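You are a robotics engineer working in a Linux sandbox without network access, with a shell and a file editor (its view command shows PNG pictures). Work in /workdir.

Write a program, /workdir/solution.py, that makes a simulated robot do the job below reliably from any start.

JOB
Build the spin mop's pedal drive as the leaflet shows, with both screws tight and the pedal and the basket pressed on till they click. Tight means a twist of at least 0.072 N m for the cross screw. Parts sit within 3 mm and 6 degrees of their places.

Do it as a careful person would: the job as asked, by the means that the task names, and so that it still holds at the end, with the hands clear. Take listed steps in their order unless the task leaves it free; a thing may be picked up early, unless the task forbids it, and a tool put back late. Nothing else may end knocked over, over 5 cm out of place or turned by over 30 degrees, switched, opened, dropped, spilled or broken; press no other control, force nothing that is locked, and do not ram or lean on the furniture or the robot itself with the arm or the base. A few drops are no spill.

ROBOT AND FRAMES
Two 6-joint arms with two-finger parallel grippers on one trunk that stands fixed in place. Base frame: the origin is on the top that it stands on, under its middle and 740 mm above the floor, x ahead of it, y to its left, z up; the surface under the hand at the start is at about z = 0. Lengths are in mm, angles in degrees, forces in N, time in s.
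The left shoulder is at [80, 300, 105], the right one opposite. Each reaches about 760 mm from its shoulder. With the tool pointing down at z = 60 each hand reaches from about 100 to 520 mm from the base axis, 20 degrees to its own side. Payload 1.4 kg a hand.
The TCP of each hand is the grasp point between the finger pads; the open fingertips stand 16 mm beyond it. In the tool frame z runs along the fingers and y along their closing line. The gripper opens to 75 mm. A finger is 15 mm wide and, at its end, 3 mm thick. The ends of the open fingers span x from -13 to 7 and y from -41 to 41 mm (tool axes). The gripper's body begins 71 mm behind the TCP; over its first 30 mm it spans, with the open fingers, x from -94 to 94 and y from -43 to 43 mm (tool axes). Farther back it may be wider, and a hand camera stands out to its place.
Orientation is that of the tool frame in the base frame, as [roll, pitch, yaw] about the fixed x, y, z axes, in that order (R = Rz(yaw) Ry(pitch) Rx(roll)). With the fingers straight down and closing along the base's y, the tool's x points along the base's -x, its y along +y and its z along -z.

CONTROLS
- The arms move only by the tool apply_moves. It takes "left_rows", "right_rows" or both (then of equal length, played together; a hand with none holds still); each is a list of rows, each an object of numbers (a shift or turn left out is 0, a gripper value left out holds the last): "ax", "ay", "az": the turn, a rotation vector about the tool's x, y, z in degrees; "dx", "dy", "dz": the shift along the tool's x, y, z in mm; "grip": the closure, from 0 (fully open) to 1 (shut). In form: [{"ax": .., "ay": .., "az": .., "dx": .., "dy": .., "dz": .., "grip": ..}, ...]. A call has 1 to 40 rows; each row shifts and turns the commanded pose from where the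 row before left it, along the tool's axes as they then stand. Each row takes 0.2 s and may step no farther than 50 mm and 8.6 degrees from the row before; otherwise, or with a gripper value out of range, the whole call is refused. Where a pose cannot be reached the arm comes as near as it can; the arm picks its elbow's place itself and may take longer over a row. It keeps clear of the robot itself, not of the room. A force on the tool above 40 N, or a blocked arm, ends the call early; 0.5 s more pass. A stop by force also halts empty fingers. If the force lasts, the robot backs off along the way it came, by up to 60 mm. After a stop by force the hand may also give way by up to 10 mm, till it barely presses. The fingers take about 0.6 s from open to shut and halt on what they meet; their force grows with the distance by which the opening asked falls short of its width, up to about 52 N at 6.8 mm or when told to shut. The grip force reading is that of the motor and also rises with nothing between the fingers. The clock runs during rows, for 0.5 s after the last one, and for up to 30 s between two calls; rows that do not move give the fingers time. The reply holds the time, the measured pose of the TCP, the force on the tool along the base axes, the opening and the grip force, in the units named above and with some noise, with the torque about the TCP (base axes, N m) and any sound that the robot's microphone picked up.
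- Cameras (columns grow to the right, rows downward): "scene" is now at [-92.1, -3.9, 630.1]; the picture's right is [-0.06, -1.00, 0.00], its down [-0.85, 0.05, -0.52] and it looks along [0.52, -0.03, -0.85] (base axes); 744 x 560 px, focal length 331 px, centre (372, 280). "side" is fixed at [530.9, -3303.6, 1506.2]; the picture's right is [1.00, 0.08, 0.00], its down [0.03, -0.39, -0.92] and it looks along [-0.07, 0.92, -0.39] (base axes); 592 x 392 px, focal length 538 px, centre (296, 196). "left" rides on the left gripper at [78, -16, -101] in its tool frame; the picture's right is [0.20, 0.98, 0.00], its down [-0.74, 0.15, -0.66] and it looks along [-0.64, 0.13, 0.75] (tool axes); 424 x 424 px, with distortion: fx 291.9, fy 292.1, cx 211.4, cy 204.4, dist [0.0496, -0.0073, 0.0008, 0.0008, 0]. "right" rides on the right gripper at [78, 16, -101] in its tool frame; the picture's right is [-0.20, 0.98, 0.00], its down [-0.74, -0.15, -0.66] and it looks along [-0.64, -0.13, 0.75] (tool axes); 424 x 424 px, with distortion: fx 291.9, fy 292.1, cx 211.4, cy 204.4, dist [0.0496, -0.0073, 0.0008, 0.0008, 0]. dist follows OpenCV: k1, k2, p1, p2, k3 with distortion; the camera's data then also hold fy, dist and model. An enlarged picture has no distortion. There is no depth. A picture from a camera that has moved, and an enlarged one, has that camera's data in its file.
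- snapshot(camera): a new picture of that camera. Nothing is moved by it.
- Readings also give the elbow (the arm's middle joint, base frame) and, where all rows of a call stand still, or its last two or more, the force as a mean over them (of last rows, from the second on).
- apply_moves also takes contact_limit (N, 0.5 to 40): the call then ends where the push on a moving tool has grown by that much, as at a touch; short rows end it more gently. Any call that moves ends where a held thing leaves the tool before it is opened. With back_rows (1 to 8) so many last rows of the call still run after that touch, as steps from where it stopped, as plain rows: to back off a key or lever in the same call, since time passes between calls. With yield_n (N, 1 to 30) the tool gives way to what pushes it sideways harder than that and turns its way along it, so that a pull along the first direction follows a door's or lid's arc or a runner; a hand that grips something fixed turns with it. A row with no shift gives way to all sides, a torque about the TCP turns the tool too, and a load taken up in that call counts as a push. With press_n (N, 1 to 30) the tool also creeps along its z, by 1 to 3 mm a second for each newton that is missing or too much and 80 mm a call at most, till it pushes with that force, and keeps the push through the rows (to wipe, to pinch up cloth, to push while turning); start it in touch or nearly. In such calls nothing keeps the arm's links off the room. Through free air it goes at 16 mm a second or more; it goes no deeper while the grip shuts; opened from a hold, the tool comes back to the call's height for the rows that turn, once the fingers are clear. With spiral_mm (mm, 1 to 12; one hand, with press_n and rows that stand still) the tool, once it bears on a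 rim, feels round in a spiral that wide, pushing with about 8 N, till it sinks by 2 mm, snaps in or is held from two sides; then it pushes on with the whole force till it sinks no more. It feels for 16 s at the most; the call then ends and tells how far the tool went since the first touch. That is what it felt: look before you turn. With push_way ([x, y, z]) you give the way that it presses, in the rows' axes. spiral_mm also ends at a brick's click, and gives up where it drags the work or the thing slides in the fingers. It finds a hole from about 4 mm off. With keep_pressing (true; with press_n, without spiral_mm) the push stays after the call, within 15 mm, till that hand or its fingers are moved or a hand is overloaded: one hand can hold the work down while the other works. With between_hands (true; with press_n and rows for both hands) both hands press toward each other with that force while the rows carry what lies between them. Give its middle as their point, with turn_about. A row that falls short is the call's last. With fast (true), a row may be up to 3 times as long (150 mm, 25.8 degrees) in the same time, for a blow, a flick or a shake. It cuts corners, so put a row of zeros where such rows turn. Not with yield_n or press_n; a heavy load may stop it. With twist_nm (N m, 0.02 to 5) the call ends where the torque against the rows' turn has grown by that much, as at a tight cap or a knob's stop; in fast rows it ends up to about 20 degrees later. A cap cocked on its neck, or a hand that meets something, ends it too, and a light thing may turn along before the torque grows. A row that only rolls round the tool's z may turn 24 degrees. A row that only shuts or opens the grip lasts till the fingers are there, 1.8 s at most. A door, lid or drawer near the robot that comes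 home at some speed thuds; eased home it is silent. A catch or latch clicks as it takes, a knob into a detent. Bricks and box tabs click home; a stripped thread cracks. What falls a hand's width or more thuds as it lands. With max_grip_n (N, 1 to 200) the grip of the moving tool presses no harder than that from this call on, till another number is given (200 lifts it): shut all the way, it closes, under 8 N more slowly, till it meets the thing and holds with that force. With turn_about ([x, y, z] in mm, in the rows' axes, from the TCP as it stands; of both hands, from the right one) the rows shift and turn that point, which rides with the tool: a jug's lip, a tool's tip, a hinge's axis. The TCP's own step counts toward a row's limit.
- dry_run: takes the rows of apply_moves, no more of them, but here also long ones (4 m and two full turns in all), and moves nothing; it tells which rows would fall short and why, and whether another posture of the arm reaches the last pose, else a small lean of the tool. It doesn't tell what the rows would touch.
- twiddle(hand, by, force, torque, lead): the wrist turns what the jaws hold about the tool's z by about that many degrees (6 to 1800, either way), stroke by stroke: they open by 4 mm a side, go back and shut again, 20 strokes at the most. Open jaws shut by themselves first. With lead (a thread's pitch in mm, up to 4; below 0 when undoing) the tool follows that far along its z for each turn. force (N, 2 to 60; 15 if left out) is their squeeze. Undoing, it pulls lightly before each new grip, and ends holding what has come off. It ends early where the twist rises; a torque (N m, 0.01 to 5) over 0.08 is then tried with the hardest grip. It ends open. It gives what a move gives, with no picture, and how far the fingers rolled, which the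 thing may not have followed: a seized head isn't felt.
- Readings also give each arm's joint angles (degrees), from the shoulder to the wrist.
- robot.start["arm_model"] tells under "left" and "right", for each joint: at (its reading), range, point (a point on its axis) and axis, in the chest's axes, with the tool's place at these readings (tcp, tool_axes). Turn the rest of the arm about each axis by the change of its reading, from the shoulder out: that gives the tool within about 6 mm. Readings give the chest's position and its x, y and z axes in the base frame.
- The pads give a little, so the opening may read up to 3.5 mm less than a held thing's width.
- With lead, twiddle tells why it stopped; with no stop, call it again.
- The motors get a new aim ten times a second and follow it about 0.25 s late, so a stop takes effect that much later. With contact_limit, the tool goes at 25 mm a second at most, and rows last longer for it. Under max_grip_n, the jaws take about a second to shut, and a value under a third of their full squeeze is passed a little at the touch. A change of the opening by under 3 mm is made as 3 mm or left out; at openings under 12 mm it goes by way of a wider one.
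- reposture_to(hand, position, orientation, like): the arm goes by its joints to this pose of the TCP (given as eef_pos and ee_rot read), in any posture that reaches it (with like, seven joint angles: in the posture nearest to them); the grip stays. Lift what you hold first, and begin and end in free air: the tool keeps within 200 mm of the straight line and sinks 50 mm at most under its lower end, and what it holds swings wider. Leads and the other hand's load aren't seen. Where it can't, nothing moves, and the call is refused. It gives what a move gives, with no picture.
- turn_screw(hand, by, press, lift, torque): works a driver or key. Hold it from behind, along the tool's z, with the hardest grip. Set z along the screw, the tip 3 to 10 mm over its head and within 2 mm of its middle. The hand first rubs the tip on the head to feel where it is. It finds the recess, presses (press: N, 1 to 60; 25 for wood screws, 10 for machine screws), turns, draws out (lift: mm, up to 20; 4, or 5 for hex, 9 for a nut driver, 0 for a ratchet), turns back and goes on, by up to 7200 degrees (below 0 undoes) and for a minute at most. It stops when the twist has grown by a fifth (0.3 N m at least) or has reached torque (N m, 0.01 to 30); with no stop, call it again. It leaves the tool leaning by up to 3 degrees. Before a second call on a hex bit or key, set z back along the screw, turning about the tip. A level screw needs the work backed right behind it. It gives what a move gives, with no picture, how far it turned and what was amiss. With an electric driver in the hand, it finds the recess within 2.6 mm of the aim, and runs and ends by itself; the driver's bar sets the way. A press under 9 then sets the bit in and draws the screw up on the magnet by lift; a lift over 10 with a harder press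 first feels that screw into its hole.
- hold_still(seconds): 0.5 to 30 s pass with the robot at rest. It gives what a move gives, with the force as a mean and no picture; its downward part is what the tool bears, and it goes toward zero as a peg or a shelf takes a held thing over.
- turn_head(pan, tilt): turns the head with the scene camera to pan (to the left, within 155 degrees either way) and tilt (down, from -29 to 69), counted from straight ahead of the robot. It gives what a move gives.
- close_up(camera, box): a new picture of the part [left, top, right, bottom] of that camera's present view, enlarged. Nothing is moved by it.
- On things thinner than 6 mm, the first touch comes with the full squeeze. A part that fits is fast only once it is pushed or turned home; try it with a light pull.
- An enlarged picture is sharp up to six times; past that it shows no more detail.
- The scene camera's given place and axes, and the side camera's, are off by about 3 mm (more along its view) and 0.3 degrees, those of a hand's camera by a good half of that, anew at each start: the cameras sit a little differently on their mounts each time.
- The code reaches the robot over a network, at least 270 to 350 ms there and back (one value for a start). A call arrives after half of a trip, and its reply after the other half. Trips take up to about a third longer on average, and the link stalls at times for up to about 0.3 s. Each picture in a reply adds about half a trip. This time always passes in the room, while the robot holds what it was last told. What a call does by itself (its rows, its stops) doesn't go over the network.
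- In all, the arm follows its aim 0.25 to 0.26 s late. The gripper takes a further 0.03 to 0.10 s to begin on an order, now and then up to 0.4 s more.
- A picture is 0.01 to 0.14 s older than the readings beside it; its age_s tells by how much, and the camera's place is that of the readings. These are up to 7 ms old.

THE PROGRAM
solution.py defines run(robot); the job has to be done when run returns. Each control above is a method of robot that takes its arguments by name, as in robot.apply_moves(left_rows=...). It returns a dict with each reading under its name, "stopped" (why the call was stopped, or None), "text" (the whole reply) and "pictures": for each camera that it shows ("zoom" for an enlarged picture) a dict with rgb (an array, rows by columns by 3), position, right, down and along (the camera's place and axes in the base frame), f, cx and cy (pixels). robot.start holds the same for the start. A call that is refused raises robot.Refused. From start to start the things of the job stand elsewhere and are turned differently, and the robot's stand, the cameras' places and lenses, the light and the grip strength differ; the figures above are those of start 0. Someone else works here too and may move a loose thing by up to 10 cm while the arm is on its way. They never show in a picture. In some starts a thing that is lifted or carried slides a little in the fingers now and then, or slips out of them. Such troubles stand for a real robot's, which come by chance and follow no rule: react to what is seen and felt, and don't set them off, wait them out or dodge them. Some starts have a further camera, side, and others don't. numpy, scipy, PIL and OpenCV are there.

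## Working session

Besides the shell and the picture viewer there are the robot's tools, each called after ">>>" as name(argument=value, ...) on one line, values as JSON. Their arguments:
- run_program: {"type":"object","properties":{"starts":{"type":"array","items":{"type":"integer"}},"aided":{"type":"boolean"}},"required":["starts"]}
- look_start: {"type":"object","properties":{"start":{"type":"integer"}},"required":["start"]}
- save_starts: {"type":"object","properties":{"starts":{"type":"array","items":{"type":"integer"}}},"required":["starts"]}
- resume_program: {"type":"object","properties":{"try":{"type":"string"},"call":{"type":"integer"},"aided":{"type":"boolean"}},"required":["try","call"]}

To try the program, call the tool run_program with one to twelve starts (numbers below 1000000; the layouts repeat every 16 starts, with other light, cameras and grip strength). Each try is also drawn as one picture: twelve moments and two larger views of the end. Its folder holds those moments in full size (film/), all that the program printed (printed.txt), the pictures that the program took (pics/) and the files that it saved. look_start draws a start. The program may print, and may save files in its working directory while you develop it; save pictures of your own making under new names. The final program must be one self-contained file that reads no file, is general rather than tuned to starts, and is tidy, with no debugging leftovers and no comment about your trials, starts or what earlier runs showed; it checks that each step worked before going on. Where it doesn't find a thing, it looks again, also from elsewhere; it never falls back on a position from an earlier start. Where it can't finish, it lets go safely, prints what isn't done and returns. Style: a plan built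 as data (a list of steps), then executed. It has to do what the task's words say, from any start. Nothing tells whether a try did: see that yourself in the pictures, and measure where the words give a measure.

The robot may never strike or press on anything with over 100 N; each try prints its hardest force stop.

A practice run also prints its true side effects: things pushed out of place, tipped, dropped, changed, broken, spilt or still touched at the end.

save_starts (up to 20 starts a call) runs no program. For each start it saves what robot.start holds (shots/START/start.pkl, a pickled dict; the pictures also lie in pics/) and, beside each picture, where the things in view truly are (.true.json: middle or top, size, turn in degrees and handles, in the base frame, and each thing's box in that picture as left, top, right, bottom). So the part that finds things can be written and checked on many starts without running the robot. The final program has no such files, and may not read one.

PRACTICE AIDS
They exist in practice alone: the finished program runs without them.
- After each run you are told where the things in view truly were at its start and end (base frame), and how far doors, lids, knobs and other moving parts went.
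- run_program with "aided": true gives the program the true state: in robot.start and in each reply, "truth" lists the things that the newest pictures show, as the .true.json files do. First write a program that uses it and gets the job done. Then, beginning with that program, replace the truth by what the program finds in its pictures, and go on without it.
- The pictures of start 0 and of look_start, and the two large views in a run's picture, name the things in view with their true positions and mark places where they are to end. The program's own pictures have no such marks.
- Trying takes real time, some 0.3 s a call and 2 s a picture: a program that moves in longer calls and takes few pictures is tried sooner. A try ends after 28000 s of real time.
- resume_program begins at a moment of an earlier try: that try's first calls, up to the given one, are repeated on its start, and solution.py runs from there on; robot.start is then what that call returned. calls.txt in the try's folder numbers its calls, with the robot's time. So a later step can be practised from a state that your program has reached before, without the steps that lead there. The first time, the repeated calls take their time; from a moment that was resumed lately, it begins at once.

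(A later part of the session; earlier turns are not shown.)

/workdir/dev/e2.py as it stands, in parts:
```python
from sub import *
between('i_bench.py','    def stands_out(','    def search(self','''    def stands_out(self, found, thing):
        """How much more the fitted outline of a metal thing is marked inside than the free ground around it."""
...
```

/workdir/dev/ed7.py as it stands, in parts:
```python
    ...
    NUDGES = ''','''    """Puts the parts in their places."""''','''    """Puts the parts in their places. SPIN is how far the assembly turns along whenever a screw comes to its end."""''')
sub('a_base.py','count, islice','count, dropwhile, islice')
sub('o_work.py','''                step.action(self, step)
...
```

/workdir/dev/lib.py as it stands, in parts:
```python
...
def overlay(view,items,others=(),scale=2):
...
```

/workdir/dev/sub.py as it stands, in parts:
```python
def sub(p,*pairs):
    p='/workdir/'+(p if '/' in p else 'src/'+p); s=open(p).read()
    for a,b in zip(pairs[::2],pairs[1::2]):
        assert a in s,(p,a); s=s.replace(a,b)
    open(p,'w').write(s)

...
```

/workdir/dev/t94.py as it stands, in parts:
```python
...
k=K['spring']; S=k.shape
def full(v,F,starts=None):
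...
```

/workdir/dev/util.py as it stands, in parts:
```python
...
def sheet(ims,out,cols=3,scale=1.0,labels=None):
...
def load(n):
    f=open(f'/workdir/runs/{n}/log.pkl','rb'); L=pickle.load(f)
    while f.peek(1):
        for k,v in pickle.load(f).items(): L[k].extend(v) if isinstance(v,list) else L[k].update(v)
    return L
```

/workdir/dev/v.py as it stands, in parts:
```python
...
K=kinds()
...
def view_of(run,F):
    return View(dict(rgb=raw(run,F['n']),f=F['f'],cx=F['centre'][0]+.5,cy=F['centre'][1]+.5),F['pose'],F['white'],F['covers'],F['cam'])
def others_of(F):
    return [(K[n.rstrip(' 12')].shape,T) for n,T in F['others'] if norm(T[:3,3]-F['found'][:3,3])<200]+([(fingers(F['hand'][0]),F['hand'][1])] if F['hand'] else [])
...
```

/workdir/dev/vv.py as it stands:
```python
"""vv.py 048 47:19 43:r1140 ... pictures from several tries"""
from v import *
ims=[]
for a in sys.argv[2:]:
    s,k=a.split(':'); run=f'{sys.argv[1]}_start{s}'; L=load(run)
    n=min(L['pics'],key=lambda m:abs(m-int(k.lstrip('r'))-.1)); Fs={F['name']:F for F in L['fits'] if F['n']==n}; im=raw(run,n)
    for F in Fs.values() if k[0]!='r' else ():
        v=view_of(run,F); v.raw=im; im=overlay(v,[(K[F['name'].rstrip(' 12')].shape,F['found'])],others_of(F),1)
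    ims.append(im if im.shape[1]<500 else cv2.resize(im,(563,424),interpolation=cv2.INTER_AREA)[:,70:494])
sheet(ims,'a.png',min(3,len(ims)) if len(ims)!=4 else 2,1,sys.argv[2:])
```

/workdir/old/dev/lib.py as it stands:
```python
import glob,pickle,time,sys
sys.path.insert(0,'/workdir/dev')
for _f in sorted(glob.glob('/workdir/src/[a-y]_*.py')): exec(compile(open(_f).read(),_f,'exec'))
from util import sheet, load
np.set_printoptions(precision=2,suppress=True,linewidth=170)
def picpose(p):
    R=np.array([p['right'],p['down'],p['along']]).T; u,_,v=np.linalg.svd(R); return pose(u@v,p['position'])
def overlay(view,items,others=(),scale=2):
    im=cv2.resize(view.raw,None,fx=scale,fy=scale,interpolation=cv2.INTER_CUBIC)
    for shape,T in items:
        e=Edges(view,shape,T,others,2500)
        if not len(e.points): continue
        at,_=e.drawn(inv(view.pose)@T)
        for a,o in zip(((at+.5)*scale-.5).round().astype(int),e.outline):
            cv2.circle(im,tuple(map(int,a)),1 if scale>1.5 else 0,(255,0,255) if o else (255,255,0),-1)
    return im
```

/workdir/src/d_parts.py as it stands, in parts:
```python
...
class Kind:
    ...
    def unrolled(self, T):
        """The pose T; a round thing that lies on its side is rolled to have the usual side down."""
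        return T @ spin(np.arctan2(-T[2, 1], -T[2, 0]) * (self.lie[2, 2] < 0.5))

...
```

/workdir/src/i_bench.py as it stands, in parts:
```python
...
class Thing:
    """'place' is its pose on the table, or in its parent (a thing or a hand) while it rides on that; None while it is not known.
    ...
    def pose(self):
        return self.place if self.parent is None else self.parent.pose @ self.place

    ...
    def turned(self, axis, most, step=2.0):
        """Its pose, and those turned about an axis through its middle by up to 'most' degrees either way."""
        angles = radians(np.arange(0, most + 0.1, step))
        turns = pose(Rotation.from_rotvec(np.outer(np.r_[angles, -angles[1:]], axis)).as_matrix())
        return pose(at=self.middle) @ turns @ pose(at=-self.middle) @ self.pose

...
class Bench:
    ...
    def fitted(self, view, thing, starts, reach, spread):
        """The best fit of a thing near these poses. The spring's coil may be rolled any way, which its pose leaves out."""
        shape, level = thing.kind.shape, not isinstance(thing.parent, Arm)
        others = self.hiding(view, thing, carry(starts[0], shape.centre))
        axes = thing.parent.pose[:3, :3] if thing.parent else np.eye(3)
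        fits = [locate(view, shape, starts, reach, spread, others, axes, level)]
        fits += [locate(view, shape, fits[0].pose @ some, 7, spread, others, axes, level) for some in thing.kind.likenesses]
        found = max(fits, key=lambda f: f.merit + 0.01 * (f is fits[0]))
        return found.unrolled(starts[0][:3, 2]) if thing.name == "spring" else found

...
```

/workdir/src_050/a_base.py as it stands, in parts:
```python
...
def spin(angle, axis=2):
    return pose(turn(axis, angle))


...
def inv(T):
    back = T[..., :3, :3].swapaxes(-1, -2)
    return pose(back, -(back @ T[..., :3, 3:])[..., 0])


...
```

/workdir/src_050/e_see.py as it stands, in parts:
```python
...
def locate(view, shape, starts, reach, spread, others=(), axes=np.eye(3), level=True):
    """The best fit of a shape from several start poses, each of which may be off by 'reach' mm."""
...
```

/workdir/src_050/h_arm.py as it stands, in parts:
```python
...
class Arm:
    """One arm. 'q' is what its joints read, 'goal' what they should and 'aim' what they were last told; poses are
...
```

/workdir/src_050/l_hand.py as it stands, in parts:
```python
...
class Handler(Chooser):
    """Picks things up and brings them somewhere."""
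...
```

View /workdir/pics/a.png

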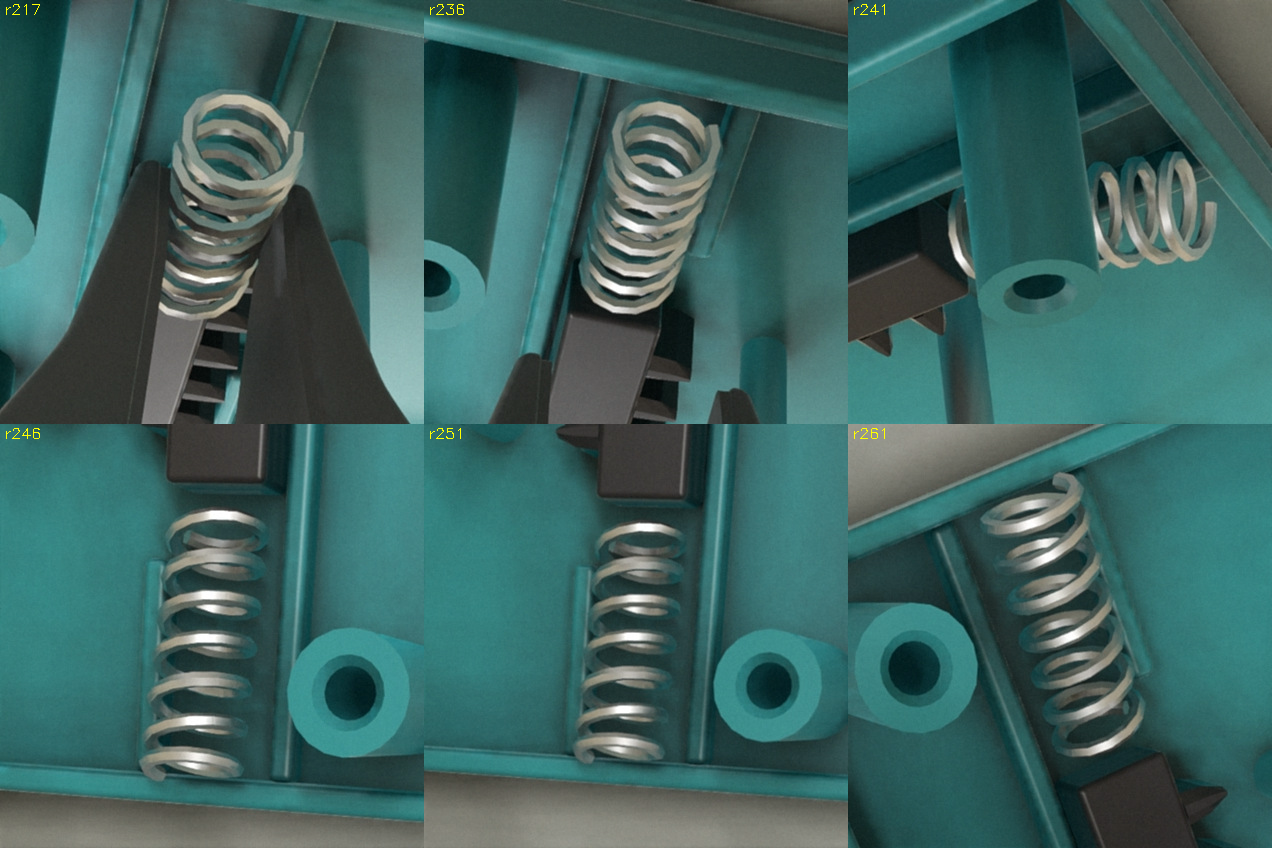

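```bash
cd /workdir/dev && cat lg.sh; bash lg.sh 049_start58 200 262 all | cut -c1-200 | head -60; cat > t95.py <<'E'
from t94 import *
run=sys.argv[1]; L=load(run); ims=[]
for a in sys.argv[2:]:
    F=[F for F in L['fits'] if F['n']==int(a) and F['name']=='spring'][-1]
    v=view_of(run,F); f=full(v,F)[-1]
    print(a,f.outline,f.edges,f.share)
    ims.append(overlay(v,[(S,max([locate(v,S,f.pose@s,3,F['spread'],others_of(F),F['axes'],not F['held']) for s in k.likenesses],key=lambda g:g.merit).pose)],others_of(F),1))
sheet(ims,'a.png',3,1,sys.argv[2:])
E
python t95.py 049_start58 217 236 246 251 261 268
```

```text
#!/bin/bash
# lg.sh run from to [all]: log lines between call numbers
awk -F'[][]' -v a=${2:-0} -v b=${3:-99999} '/^\[/{split($2,x," "); n=x[1]} n>=a && n<=b' /workdir/runs/$1/log.txt | { if [ -z "$4" ]; then grep -v "  fit "; else cat; fi; } | grep -v '^  File\|^    \|^$' | sed -E 's/([0-9]\.[0-9]{2})[0-9]+/\1/g; s/  +/ /g' | cut -c1-200
[200 262s] fit left spring (held) 0.68/0.68 sh0.84 d [-1.2 0.5 1.6] r [ 0.2 -0.8 0.1]
[203 269s] fit left spring (held) 0.65/0.65 sh0.84 d [-0.7 0.2 1. ] r [-0.5 -0. 0.2]
[204 269s] fit left housing 0.91/0.91 sh0.80 d [-0.7 -0.3 -0.4] r [ 0.5 -0.1 -0.1]
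[204 269s] spring left tilt 16.06 q [-49. 41. -31. -18. -14. -72.]
[206 272s] fit left housing 0.94/0.91 sh0.65 d [-0.1 0.5 -0. ] r [ 0.2 0. -0. ]
[209 280s] settled after 3
[209 280s] lined up 8 [ 0.5 -0.1 13.3 -0. -0.6 -0.1]
[214 287s] sunk -1.0 [-0.2 0.1 2.6 0.3 0.5 -0.1] [-4. 3.5 3.2]
[217 289s] fit left spring (held) 0.45/0.45 sh0.85 d [-2.8 0.6 3.8] r [-0.7 0.9 1.3]
[218 289s] fit left spring (held) 0.53/0.53 sh0.84 d [-3.6 0.8 4.9] r [-3.9 0. 2.9]
[220 292s] fit left housing 0.94/0.90 sh0.65 d [ 0.7 0.5 -0.1] r [ 0.1 -0.1 -0. ]
[220 292s] settled after 0
[220 292s] lined up 8 [ 1.2 -0.4 15.1 -0.2 -0.8 0.2]
[229 305s] sunk -1.0 [-0.7 0.2 1.2 0.4 1.2 0.2] [-0.9 0.3 4.6]
[230 305s] fit left housing 0.93/0.91 sh0.55 d [-0.4 0.1 -0.9] r [ 0.1 0.1 -0.1]
[235 311s] fit left housing 0.90/0.90 sh0.69 d [0.2 0.3 0.4] r [ 0.2 -0.1 0.1]
[236 311s] fit left spring 0.40/0.40 sh0.91 d [-1. -2.3 -2.5] r [-1.4 0.1 -1.5]
[240 316s] fit left housing 0.92/0.92 sh0.82 d [-0.1 -1.4 -0.4] r [-0.2 -0.1 -0.1]
[241 316s] fit left spring 0.42/0.42 sh0.44 d [ 5.7 -7.7 1.1] r [-2.9 2.4 -0.4]
[245 324s] fit left housing 1.00/0.92 sh0.63 d [0.1 1.2 0.8] r [-0.1 -0. 0.1]
[246 324s] fit left spring 0.52/0.52 sh0.65 d [ 0.9 -0.3 -4.3] r [ 2.4 -0.9 -4.8]
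[246 324s] TROUBLE the spring is not seen in its place 
[250 330s] fit left housing 0.98/0.92 sh0.84 d [ 0.3 0.3 -1. ] r [ 0.2 -0.4 0.1]
[251 330s] fit left spring 0.58/0.58 sh0.52 d [ 1.2 -1. -6.7] r [-0.1 -0.4 -2.4]
[255 336s] fit left housing 0.97/0.91 sh0.75 d [-0.3 -0.2 -1.1] r [ 0.2 -0.1 -0. ]
[256 336s] fit left spring 0.38/0.38 sh0.74 d [ 6.1 1.2 -1.8] r [ 2.6 -2.6 3. ]
[260 344s] fit left housing 0.97/0.92 sh0.79 d [-0.8 -1.8 -0.1] r [ 0.1 -0.1 -0.1]
[261 344s] fit left spring 0.44/0.44 sh0.64 d [ 3.7 1. -3.4] r [ 2. -1.2 0.4]
[261 344s] spring direct 10.01 relay inf
217 0.546031746031746 0.56 0.8443298969072165
236 0.5650887573964497 0.536 0.8825722273998136
246 0.5481481481481482 0.58 0.8714285714285714
251 0.6417445482866043 0.628 0.5429389312977099
261 0.6318537859007833 0.64 0.5471153846153847
268 0.5060606060606061 0.488 0.9587242026266416
```

View /workdir/pics/a.png

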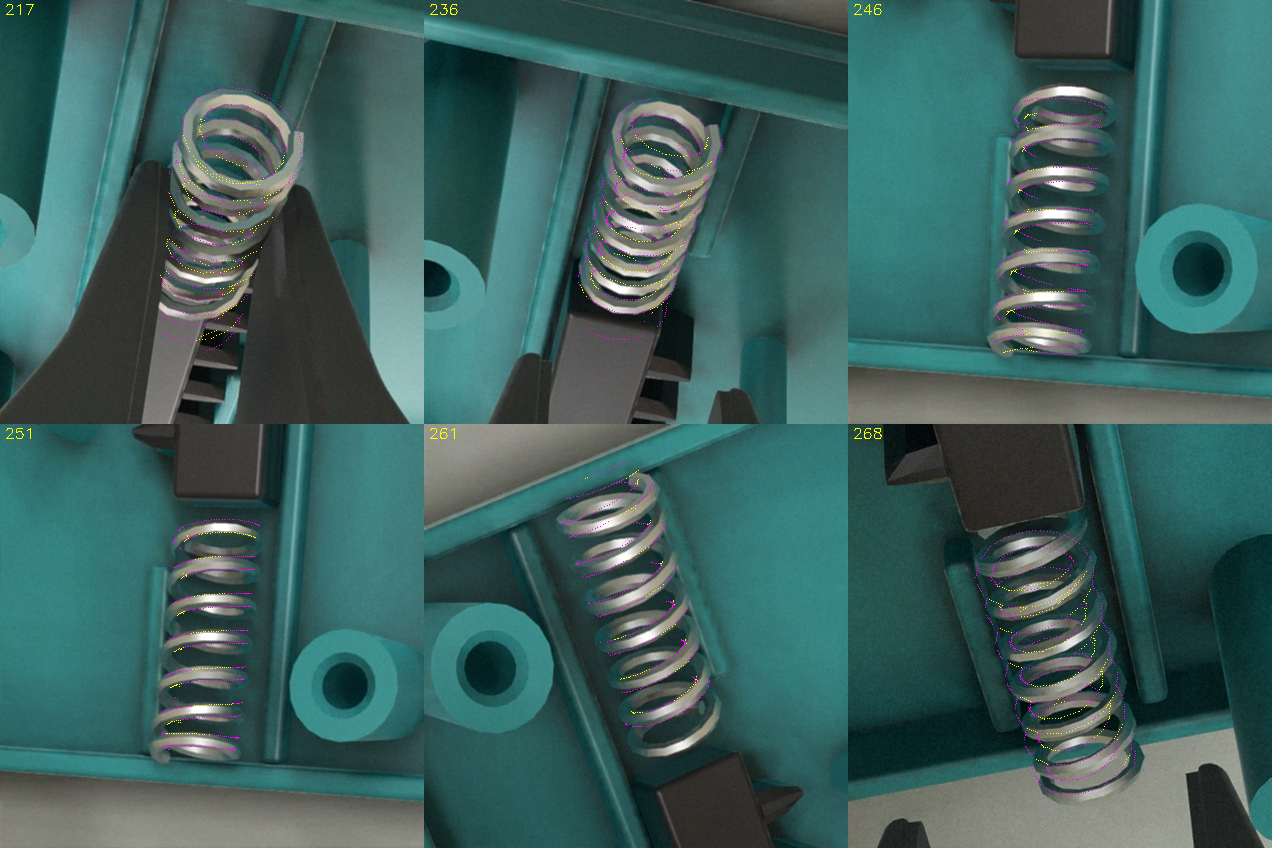

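```bash
cd /workdir/dev && python vv.py 049 57:r248 57:r253 51:r224 51:r234 58:r203 58:r268; ls ../runs/049_start58 ../runs/049_start58/film | head -30; bash lg.sh 049_start58 262 330 | cut -c1-160 | head -40
```

```text
../runs/049_start58:
calls.txt
film
film.png
log.pkl
log.txt
pics
printed.txt
solution.py

../runs/049_start58/film:
00_0s.png
01_35s.png
02_56s.png
03_99s.png
04_141s.png
05_178s.png
06_248s.png
07_311s.png
08_426s.png
09_586s.png
10_653s.png
11_754s.png
[268 356s] TROUBLE the spring is not where it was seen 
```

View /workdir/pics/a.png

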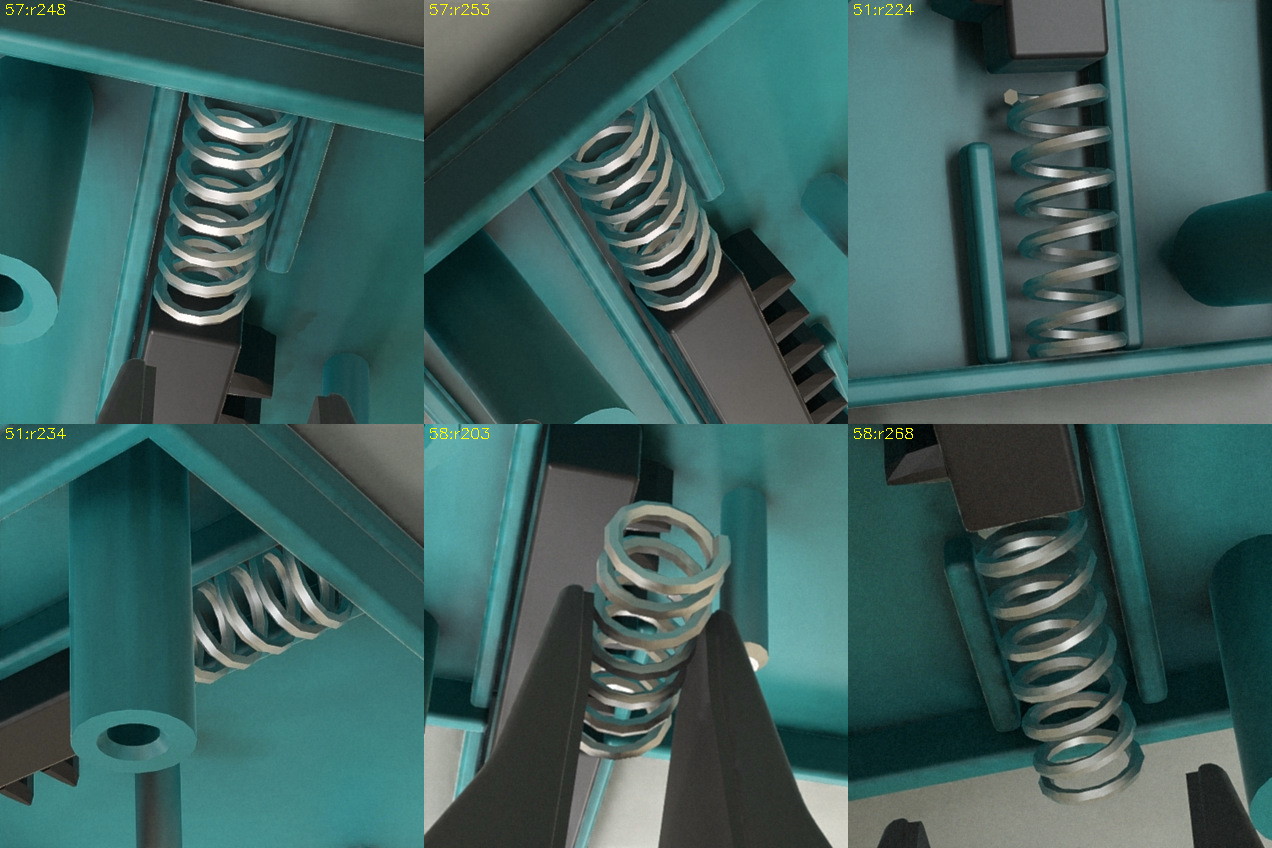

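```bash
cd /workdir/dev && cat > t96.py <<'E'
from v import *
k=K['spring']; S=k.shape
def full(v,F,st,spread,mode):
    o=others_of(F); loc=lambda s,r:locate(v,S,s,r,spread,o,F['axes'],not F['held'])
    fits=[loc(st,F['reach'])]
    fits+=[loc(fits[0].pose@s,7) for s in k.likenesses]
    a=max(fits,key=lambda f:f.merit)
    if a.merit<0.8:
        # each start with every roll
        for T in st:
            fits+=[loc(T@s,7) for s in k.likenesses]
    b=max(fits,key=lambda f:f.merit)
    if b.merit<0.8 or b is not a:
        fits+=[loc(b.pose@s,7) for s in k.likenesses]
    c=max(fits,key=lambda f:f.merit)
    return [f.unrolled(st[0][:3,2]) for f in (a,b,c)]
for arg in sys.argv[1:]:
    run,ns=arg.split(':'); L=load(run); print(run)
    for F in L['fits']:
        if F['name']=='spring' and F['n']>0 and (not ns or str(F['n']) in ns.split(',')):
            near=[T for n,T in F['others'] if n in('housing','rest')]
            T0=F['starts'][0]
            st=list(F['starts']) if len(F['starts'])>1 else [T0@spin(radians(a),0) for a in (0,17,-17)]
            t0=time.time(); fs=full(view_of(run,F),F,st,F['spread'],0); f=fs[-1]
            H=F['hand'][1] if F['held'] else min(near,key=lambda T:norm(T[:2,3]-f.pose[:2,3])) if near else np.eye(4)
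            d=lambda T:'%5.1f %5.1f %5.1f %3.0f'%(*(inv(H)@T)[:3,3],degrees(np.arcsin((inv(H)@T)[2,1])))
            print(F['n'],F['cam'][0],'H' if F['held'] else ' ',len(st),'%.2f'%np.mean(F['merit'][:2]),d(F['found']),'->',' | '.join('%.2f '%g.merit+d(g.pose) for g in fs),'%.1fs'%(time.time()-t0))
E
(OMP_NUM_THREADS=1 timeout 200 python t96.py 049_start58:217,218,236,241,246,251,256,261,268 > /tmp/a.txt &
OMP_NUM_THREADS=1 timeout 200 python t96.py 051_start2:226,258,347,356,359,371,437 > /tmp/b.txt; wait); cat /tmp/a.txt /tmp/b.txt
```

```text
049_start58
217 l H 3 0.45  -2.4   1.0  18.3 -16 -> 0.56   1.0   1.0  17.0 -33 | 0.60   2.8   0.8  14.0 -33 | 0.60   2.8   0.8  14.0 -33 2.3s
218 l H 3 0.53  -3.2   1.1  19.4 -16 -> 0.63   2.9   0.8  15.0 -36 | 0.65   0.5   1.0  17.3 -33 | 0.65   0.5   1.0  17.3 -33 2.3s
236 l   2 0.40 -52.2  25.9   8.2  -1 -> 0.53 -51.6  26.8   9.3  -1 | 0.53 -51.6  26.8   9.3  -1 | 0.54 -51.7  24.8   9.2  -1 2.0s
241 l   2 0.42 -43.7  24.6  11.7  -4 -> 0.51 -43.0  25.6  10.8   5 | 0.54 -44.5  25.8  10.2   4 | 0.59 -40.8  24.9   8.1   8 1.8s
246 l   2 0.52 -51.6  28.5   6.4   2 -> 0.52 -50.6  32.6   7.4   4 | 0.53 -51.1  33.1   7.5   1 | 0.53 -51.1  33.1   7.5   1 1.8s
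251 l   2 0.58 -51.0  28.1   4.0   0 -> 0.57 -50.9  28.6   7.7   6 | 0.57 -50.9  28.6   7.7   6 | 0.60 -50.5  31.8   6.8   6 1.8s
256 l   2 0.38 -47.8  32.4   8.9   4 -> 0.43 -56.3  31.4  12.0   2 | 0.43 -56.3  31.4  12.0   2 | 0.43 -56.3  31.4  12.0   2 2.0s
261 l   2 0.44 -49.8  31.1   7.3   2 -> 0.58 -50.1  32.2   5.6   5 | 0.58 -50.1  32.2   5.6   5 | 0.64 -50.0  32.2   5.2   6 1.9s
268 r   3 0.41 -52.9  29.6  11.8   1 -> 0.83 -52.4  29.5  14.7  17 | 0.83 -52.4  29.5  14.7  17 | 0.83 -52.4  29.5  14.7  17 0.6s
051_start2
226 l   4 0.56 -51.8  25.0  14.2  17 -> 0.53 -52.4  28.8  10.6   0 | 0.64 -51.6  25.5  14.8  18 | 0.71 -51.3  25.8  16.0  20 3.1s
258 r   3 0.57 -51.6  28.7  13.9  20 -> 0.63 -51.3  30.8  10.9  16 | 0.67 -51.6  27.2  15.3  19 | 0.84 -51.6  25.8  15.6  22 2.6s
347 r   3 0.62 -50.6  33.0   5.1  22 -> 0.69 -51.6  30.3  13.3  22 | 0.85 -51.6  26.8  14.5  22 | 0.85 -51.6  26.8  14.6  22 2.6s
356 r H 3 0.61   2.2  -0.0  12.1 -23 -> 0.57   2.9  -1.2  18.2 -38 | 0.83   2.9   0.0  11.3 -23 | 0.83   3.1   0.0  11.0 -23 2.4s
359 r H 3 0.73   3.1   0.0  11.1 -23 -> 0.67  -4.5  -1.2  21.0 -20 | 0.91   3.4   0.0  11.0 -23 | 0.92   3.4   0.0  10.9 -23 2.4s
371 r H 3 0.69   3.1  -0.0  11.2 -24 -> 0.61   1.3  -0.5  14.0 -25 | 0.87   3.3  -0.1  11.1 -24 | 0.88   3.4  -0.1  11.1 -24 2.6s
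437 r H 3 0.73   3.3  -0.1  10.7 -26 -> 0.67  -0.5  -0.9  16.4 -26 | 0.87   3.3  -0.1  10.7 -26 | 0.88   3.3  -0.1  10.7 -26 2.4s
```

```bash
cd /workdir && head -20 src/a_base.py && cat > /tmp/e.py <<'E'
import sys; sys.path.insert(0,'/workdir/dev')
from sub import *
sub('i_bench.py','''        fits = [locate(view, shape, starts, reach, spread, others, axes, level)]
        fits += [locate(view, shape, fits[0].pose @ some, 7, spread, others, axes, level) for some in thing.kind.likenesses]
        found = max(fits, key=lambda f: f.merit + 0.01 * (f is fits[0]))
        return''','''
        def bettered(best, T):
            alike = [locate(view, shape, T @ some, 7, spread, others, axes, level) for some in thing.kind.likenesses]
            return max([best, *alike], key=lambda f: f.merit + 0.01 * (f is best))

        found = locate(view, shape, starts, reach, spread, others, axes, level)
        found = bettered(found, found.pose)
        if thing.parent and found.merit < 0.8:
            found = reduce(bettered, starts, found)
            found = bettered(found, found.pose)
        return''')
sub('a_base.py','from functools import cache, cached_property','from functools import cache, cached_property, reduce')
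E
grep -n "functools" src/a_base.py; python /tmp/e.py; grep -n functools src/a_base.py; cat dev/lib.py | head -20
```

```text
"""Builds the spin mop's pedal drive with two arms, a head camera and two hand cameras.

Things are found by fitting their edges in the pictures. The same fits calibrate the arms as the work goes on.
Lengths are in mm and angles in radians, unless a name or a comment says otherwise.
"""
import re
from contextlib import suppress
from dataclasses import dataclass, field, replace
from functools import cached_property
from itertools import count, dropwhile, islice, product

import cv2
import numpy as np
from numpy import cos, degrees, pi, radians, sin
from numpy.linalg import norm
from scipy.ndimage import gaussian_filter1d
from scipy.spatial.transform import Rotation


class Trouble(Exception):
9:from functools import cached_property
9:from functools import cached_property
import glob,pickle,time,sys
sys.path.insert(0,'/workdir/dev')
for _f in sorted(glob.glob('/workdir/src/[a-y]_*.py')): exec(compile(open(_f).read(),_f,'exec'))
from util import sheet, load
np.set_printoptions(precision=2,suppress=True,linewidth=170)
def overlay(view,items,others=(),scale=2):
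    im=cv2.resize(view.raw,None,fx=scale,fy=scale,interpolation=cv2.INTER_CUBIC)
    for shape,T in items:
        e=Edges(view,shape,T,others,2500)
        if not len(e.points): continue
        at,_=e.drawn(inv(view.pose)@T)
        for a,o in zip(((at+.5)*scale-.5).round().astype(int),e.outline):
            cv2.circle(im,tuple(map(int,a)),1 if scale>1.5 else 0,(255,0,255) if o else (255,255,0),-1)
    return im
def bundle(build,x,step,items,pose_of,reach=(4,3,2.5,2.5,2.5,2.5)):
    """items: (view, others, key); pose_of(x,key) -> pose. Least squares on the distance to found edge points."""
    from scipy.spatial import cKDTree
    from scipy.optimize import least_squares
    x0=x.copy()
    for r in reach:Traceback (most recent call last):
  File "/tmp/e.py", line 17, in <module>
    sub('a_base.py','from functools import cache, cached_property','from functools import cache, cached_property, reduce')
    ~~~^^^^^^^^^^^^^^^^^^^^^^^^^^^^^^^^^^^^^^^^^^^^^^^^^^^^^^^^^^^^^^^^^^^^^^^^^^^^^^^^^^^^^^^^^^^^^^^^^^^^^^^^^^^^^^^^^^^
  File "/workdir/dev/sub.py", line 4, in sub
    assert a in s,(p,a); s=s.replace(a,b)
           ^^^^^^
AssertionError: ('/workdir/src/a_base.py', 'from functools import cache, cached_property')
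```

```bash
cd /workdir && sed -i 's/^from functools import cached_property/from functools import cached_property, reduce/' src/a_base.py && cd dev && cat > t97.py <<'E'
from v import *
import types
class B(Bench):
    def __init__(s): pass
    def hiding(s,view,thing,at): return s.o
b=B()
for arg in sys.argv[1:]:
    run,ns=(arg+':').split(':')[:2]
    try: L=load(run)
    except Exception as e: print(run,'no log'); continue
    out=[]
    for F in L['fits']:
        if F['name']=='spring' and F['n']>0 and F['cam']!='scene' and len(F['starts'])<8 and (not ns or str(F['n']) in ns.split(',')):
            near=[T for n,T in F['others'] if n in('housing','rest')]
            st=list(F['starts'])
            H=F['hand'][1] if F['held'] else min(near,key=lambda T:norm(T[:2,3]-st[0][:2,3])) if near else np.eye(4)
            if len(st)==2 and not F['held']: st+=[st[1]@spin(radians(a),0) for a in (17,-17)]
            par=Arm.__new__(type('A',(Arm,),dict(pose=H))) if F['held'] else types.SimpleNamespace(pose=H)
            th=Thing('spring',K['spring'],np.eye(4),par); b.o=others_of(F)
            t0=time.time(); f=b.fitted(view_of(run,F),th,st,F['reach'],F['spread'])
            d=lambda T:'%.0f,%.0f,%.0f/%.0f'%(*(inv(H)@T)[:3,3],degrees(np.arcsin((inv(H)@T)[2,1])))
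            out.append('%d%s %.2f'%(F['n'],'H' if F['held'] else '',f.merit)+(' '+d(f.pose) if f.merit<0.8 or not F['held'] else ''))
    print(run,' | '.join(out),flush=True)
E
(OMP_NUM_THREADS=1 timeout 240 python t97.py 049_start58:217,218,236,241,246,251,256,261,268 049_start{59,60,61,62,63} $(ls ../runs | grep ^048) > /tmp/a.txt 2>&1 &
OMP_NUM_THREADS=1 timeout 240 python t97.py 051_start{0,1,2,7,3,5} $(ls ../runs | grep ^047) > /tmp/b.txt 2>&1; wait); cat /tmp/a.txt /tmp/b.txt
```

```text
049_start58 217H 0.55 -2,1,14/-16 | 218H 0.62 -1,1,15/-15 | 236 0.82 -52,30,14/16 | 241 0.87 -53,30,14/17 | 246 0.79 -52,30,14/17 | 251 0.75 -52,30,14/17 | 256 0.81 -52,30,14/17 | 261 0.81 -53,30,15/17 | 268 0.49 -52,33,10/2
049_start59 198H 0.88 | 201H 0.91 | 217 0.91 -52,27,10/-0 | 222 0.81 -52,27,11/1 | 227 0.83 -51,28,10/-0 | 232 0.81 -51,28,11/-1
049_start60 198H 0.81 | 201H 0.86 | 216 0.83 -53,29,10/-0 | 221 0.82 -52,29,10/0
049_start61 226H 0.85 | 229H 0.88 | 250 0.86 -52,28,10/-0
049_start62 193H 0.82 | 196H 0.80 | 223 0.84 -53,29,10/-1
049_start63 154H 0.86 | 157H 0.91 | 175 0.90 -52,30,10/-0 | 180 0.87 -52,30,10/-0
048_start32 349H 0.86 | 352H 0.90 | 371 0.92 -51,28,10/-0
048_start33 196H 0.85 | 199H 0.89 | 217 0.90 -52,28,10/-0 | 222 0.80 -52,28,10/-1
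048_start34 324H 0.84 | 327H 0.91 | 346 0.88 -52,30,10/-0 | 351 0.82 -52,29,10/0 | 356 0.85 -52,29,10/-0
048_start35 232H 0.82 | 235H 0.87 | 246H 0.67 -0,0,16/-6 | 247H 0.58 -2,1,21/-11 | 264 0.83 -52,29,10/-1 | 269 0.74 -52,29,10/1 | 274 0.83 -52,29,10/-0 | 279 0.82 -52,29,10/-1
048_start36 232H 0.84 | 235H 0.88 | 250 0.86 -54,28,10/-0
048_start38 209H 0.79 0,-0,15/-15 | 212H 0.81 | 222H 0.80 | 236 0.85 -52,27,10/-0
048_start39 241H 0.89 | 242H 0.90 | 245H 0.87 | 246H 0.85 | 257H 0.63 -5,-1,21/-33 | 258H 0.64 -5,-1,22/-33 | 277 0.88 -53,29,10/0
048_start40 137H 0.90 | 140H 0.91 | 163 0.92 -53,27,10/-0
048_start42 320H 0.90 | 323H 0.93 | 339 0.90 -52,27,10/-0
048_start43 211H 0.83 | 214H 0.80 | 231 0.80 -53,29,10/0 | 236 0.87 -54,29,10/-0
048_start46 198H 0.82 | 201H 0.83 | 221 0.82 -53,28,10/-1
048_start47 201H 0.90 | 205H 0.91 | 221 0.88 -53,28,10/-0
051_start0 227 0.83 1,-1,10/-1 | 230 0.81 1,-0,11/-0 | 242H 0.76 1,0,16/-7 | 245H 0.82 | 266 0.84 -52,30,13/17 | 271 0.82 -53,31,14/17 | 276 0.78 -53,31,15/18 | 281 0.80 -53,30,14/17 | 286 0.88 -52,30,14/17 | 291 0.85 -53,30,14/17 | 296 0.89 -52,31,14/17 | 299 0.87 -52,31,14/17 | 316 0.82 -53,30,11/0
051_start1 209 0.92 1,-1,11/-0 | 212 0.92 1,-0,11/-0 | 222H 0.89 | 225H 0.91 | 242 0.85 -52,27,15/21 | 247 0.92 -52,27,15/21 | 252 0.91 -52,27,15/21 | 257 0.84 -52,27,14/21 | 262 0.88 -52,27,15/21 | 267 0.84 -52,27,15/22 | 272 0.87 -52,27,15/21 | 275 0.87 -52,27,15/21 | 290 0.91 -53,29,10/-0
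051_start2 188 0.87 1,-1,11/-0 | 191 0.88 1,1,12/0 | 201H 0.90 | 204H 0.92 | 226 0.71 -51,26,16/20 | 231 0.84 -52,26,15/22 | 236 0.84 -51,27,15/22 | 241 0.85 -52,27,15/22 | 246 0.87 -52,27,15/22 | 251 0.82 -51,27,14/21 | 258 0.84 -52,26,16/22 | 284 0.62 -53,33,11/15 | 289 0.64 -58,28,8/15 | 294 0.54 -52,32,10/30 | 301 0.60 -52,34,10/15 | 327 0.66 -52,26,11/1 | 332 0.64 -47,29,12/22 | 337 0.77 -51,33,12/22 | 344 0.87 -52,27,15/22 | 347 0.85 -52,27,15/22 | 356H 0.83 | 359H 0.91 | 371H 0.87 | 381H 0.86 | 391H 0.86 | 404H 0.84 | 414H 0.86 | 423H 0.88 | 437H 0.88 | 441H 0.91 | 453 0.86 57,118,5/-0 | 453 0.87 57,118,5/-0 | 485 0.87 42,107,5/-0 | 485 0.88 42,107,5/-0 | 487 0.89 42,107,6/-0 | 487 0.89 42,107,6/-0 | 497H 0.90 | 500H 0.90 | 516 0.92 -51,28,10/-0
051_start7 123 0.90 1,0,12/0 | 128 0.91 1,1,12/-0 | 131 0.89 1,1,12/0 | 143H 0.88 | 146H 0.88 | 147H 0.88 | 175 0.87 -52,26,14/-21 | 180 0.82 -53,27,16/-21 | 185 0.85 -53,27,16/-21 | 188 0.86 -52,27,16/-21 | 193 0.82 -52,27,14/-21 | 198 0.81 -52,27,14/-21 | 203 0.79 -52,27,14/-21 | 206 0.87 -52,27,14/-20 | 220 0.82 -53,30,10/1
051_start3 197 0.83 1,0,12/-0 | 200 0.84 1,-0,12/-0 | 210H 0.84 | 213H 0.87 | 232 0.80 -54,29,14/-16 | 237 0.80 -54,29,14/-16 | 242 0.79 -54,30,13/-16 | 247 0.82 -54,29,13/-16 | 252 0.89 -54,29,14/-16 | 257 0.81 -54,32,13/-16 | 264 0.77 -54,29,15/-17 | 267 0.84 -54,29,14/-16 | 289 0.81 -53,29,11/-1
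051_start5 
047_start3 
```

```bash
cd /workdir/dev && cat > t98.py <<'E'
from v import *
import types
class B(Bench):
    def __init__(s): pass
    def hiding(s,view,thing,at): return s.o
b=B()
for run,n in (('049_start58',218),('048_start35',247),('048_start39',258)):
    F=[F for F in load(run)['fits'] if F['n']==n and F['name']=='spring'][0]
    H=F['hand'][1]; par=Arm.__new__(type('A',(Arm,),dict(pose=H)))
    th=Thing('spring',K['spring'],inv(H)@F['starts'][0],par); b.o=others_of(F)
    for piv in (16,32):
        t0=time.time(); f=b.fitted(view_of(run,F),th,th.turned(H[:3,1],piv,8),10,4*Handler.IN_HAND)
        d=lambda T:'%.0f,%.0f,%.0f/%.0f'%(*(inv(H)@T)[:3,3],degrees(np.arcsin((inv(H)@T)[2,1])))
        print(run,piv,d(th.pose),'%.2f'%f.merit,d(f.pose),time.time()-t0)
E
timeout 100 python t98.py; grep -n "GAP" ../src/*.py; sed -n 1,257p ../src/h_arm.py | grep -n "def grips" -A8
```

```text
049_start58 16 0,0,15/-15 0.84 1,0,14/-26 0.54494309425354
049_start58 32 0,0,15/-15 0.84 1,0,14/-26 0.5470306873321533
048_start35 16 1,0,16/-15 0.85 1,0,15/-6 0.5171737670898438
048_start35 32 1,0,16/-15 0.85 1,0,15/-6 0.5315215587615967
048_start39 16 -2,-1,19/-32 0.73 -1,-1,20/-49 3.056047201156616
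048_start39 32 -2,-1,19/-32 0.73 -1,-1,20/-49 4.9108641147613525
../src/k_hand.py:37:    GAP, LET_GO, DETOUR = 5.0, 2.0, 4.0
../src/k_hand.py:52:            costs[can] += self.crowded(arm, self.obstacles(arm, thing), tools[can], looks[can], grasp.width + 2 * self.GAP)
../src/l_hand.py:62:        pinch, width = carry(inv(hold.tool), grasp.centre), grasp.width + 2 * self.GAP
../src/l_hand.py:90:            self.withdraw(arm, thing, self.GAP)
../src/n_screw.py:111:                self.withdraw(arm, screw, self.GAP)
242:    def grips(self):
243-        """Whether the shut fingers stand as far apart as they should on the thing."""
244-        return -self.grasp.give < self.width - self.grasp.width < 1.5
245-
246-    def check_grip(self):
247-        if not self.grips:
248-            raise Trouble(f"the {self.load.name} has slipped from the fingers")
249-
250-    def set_fingers(self, width, squeeze=None):
```

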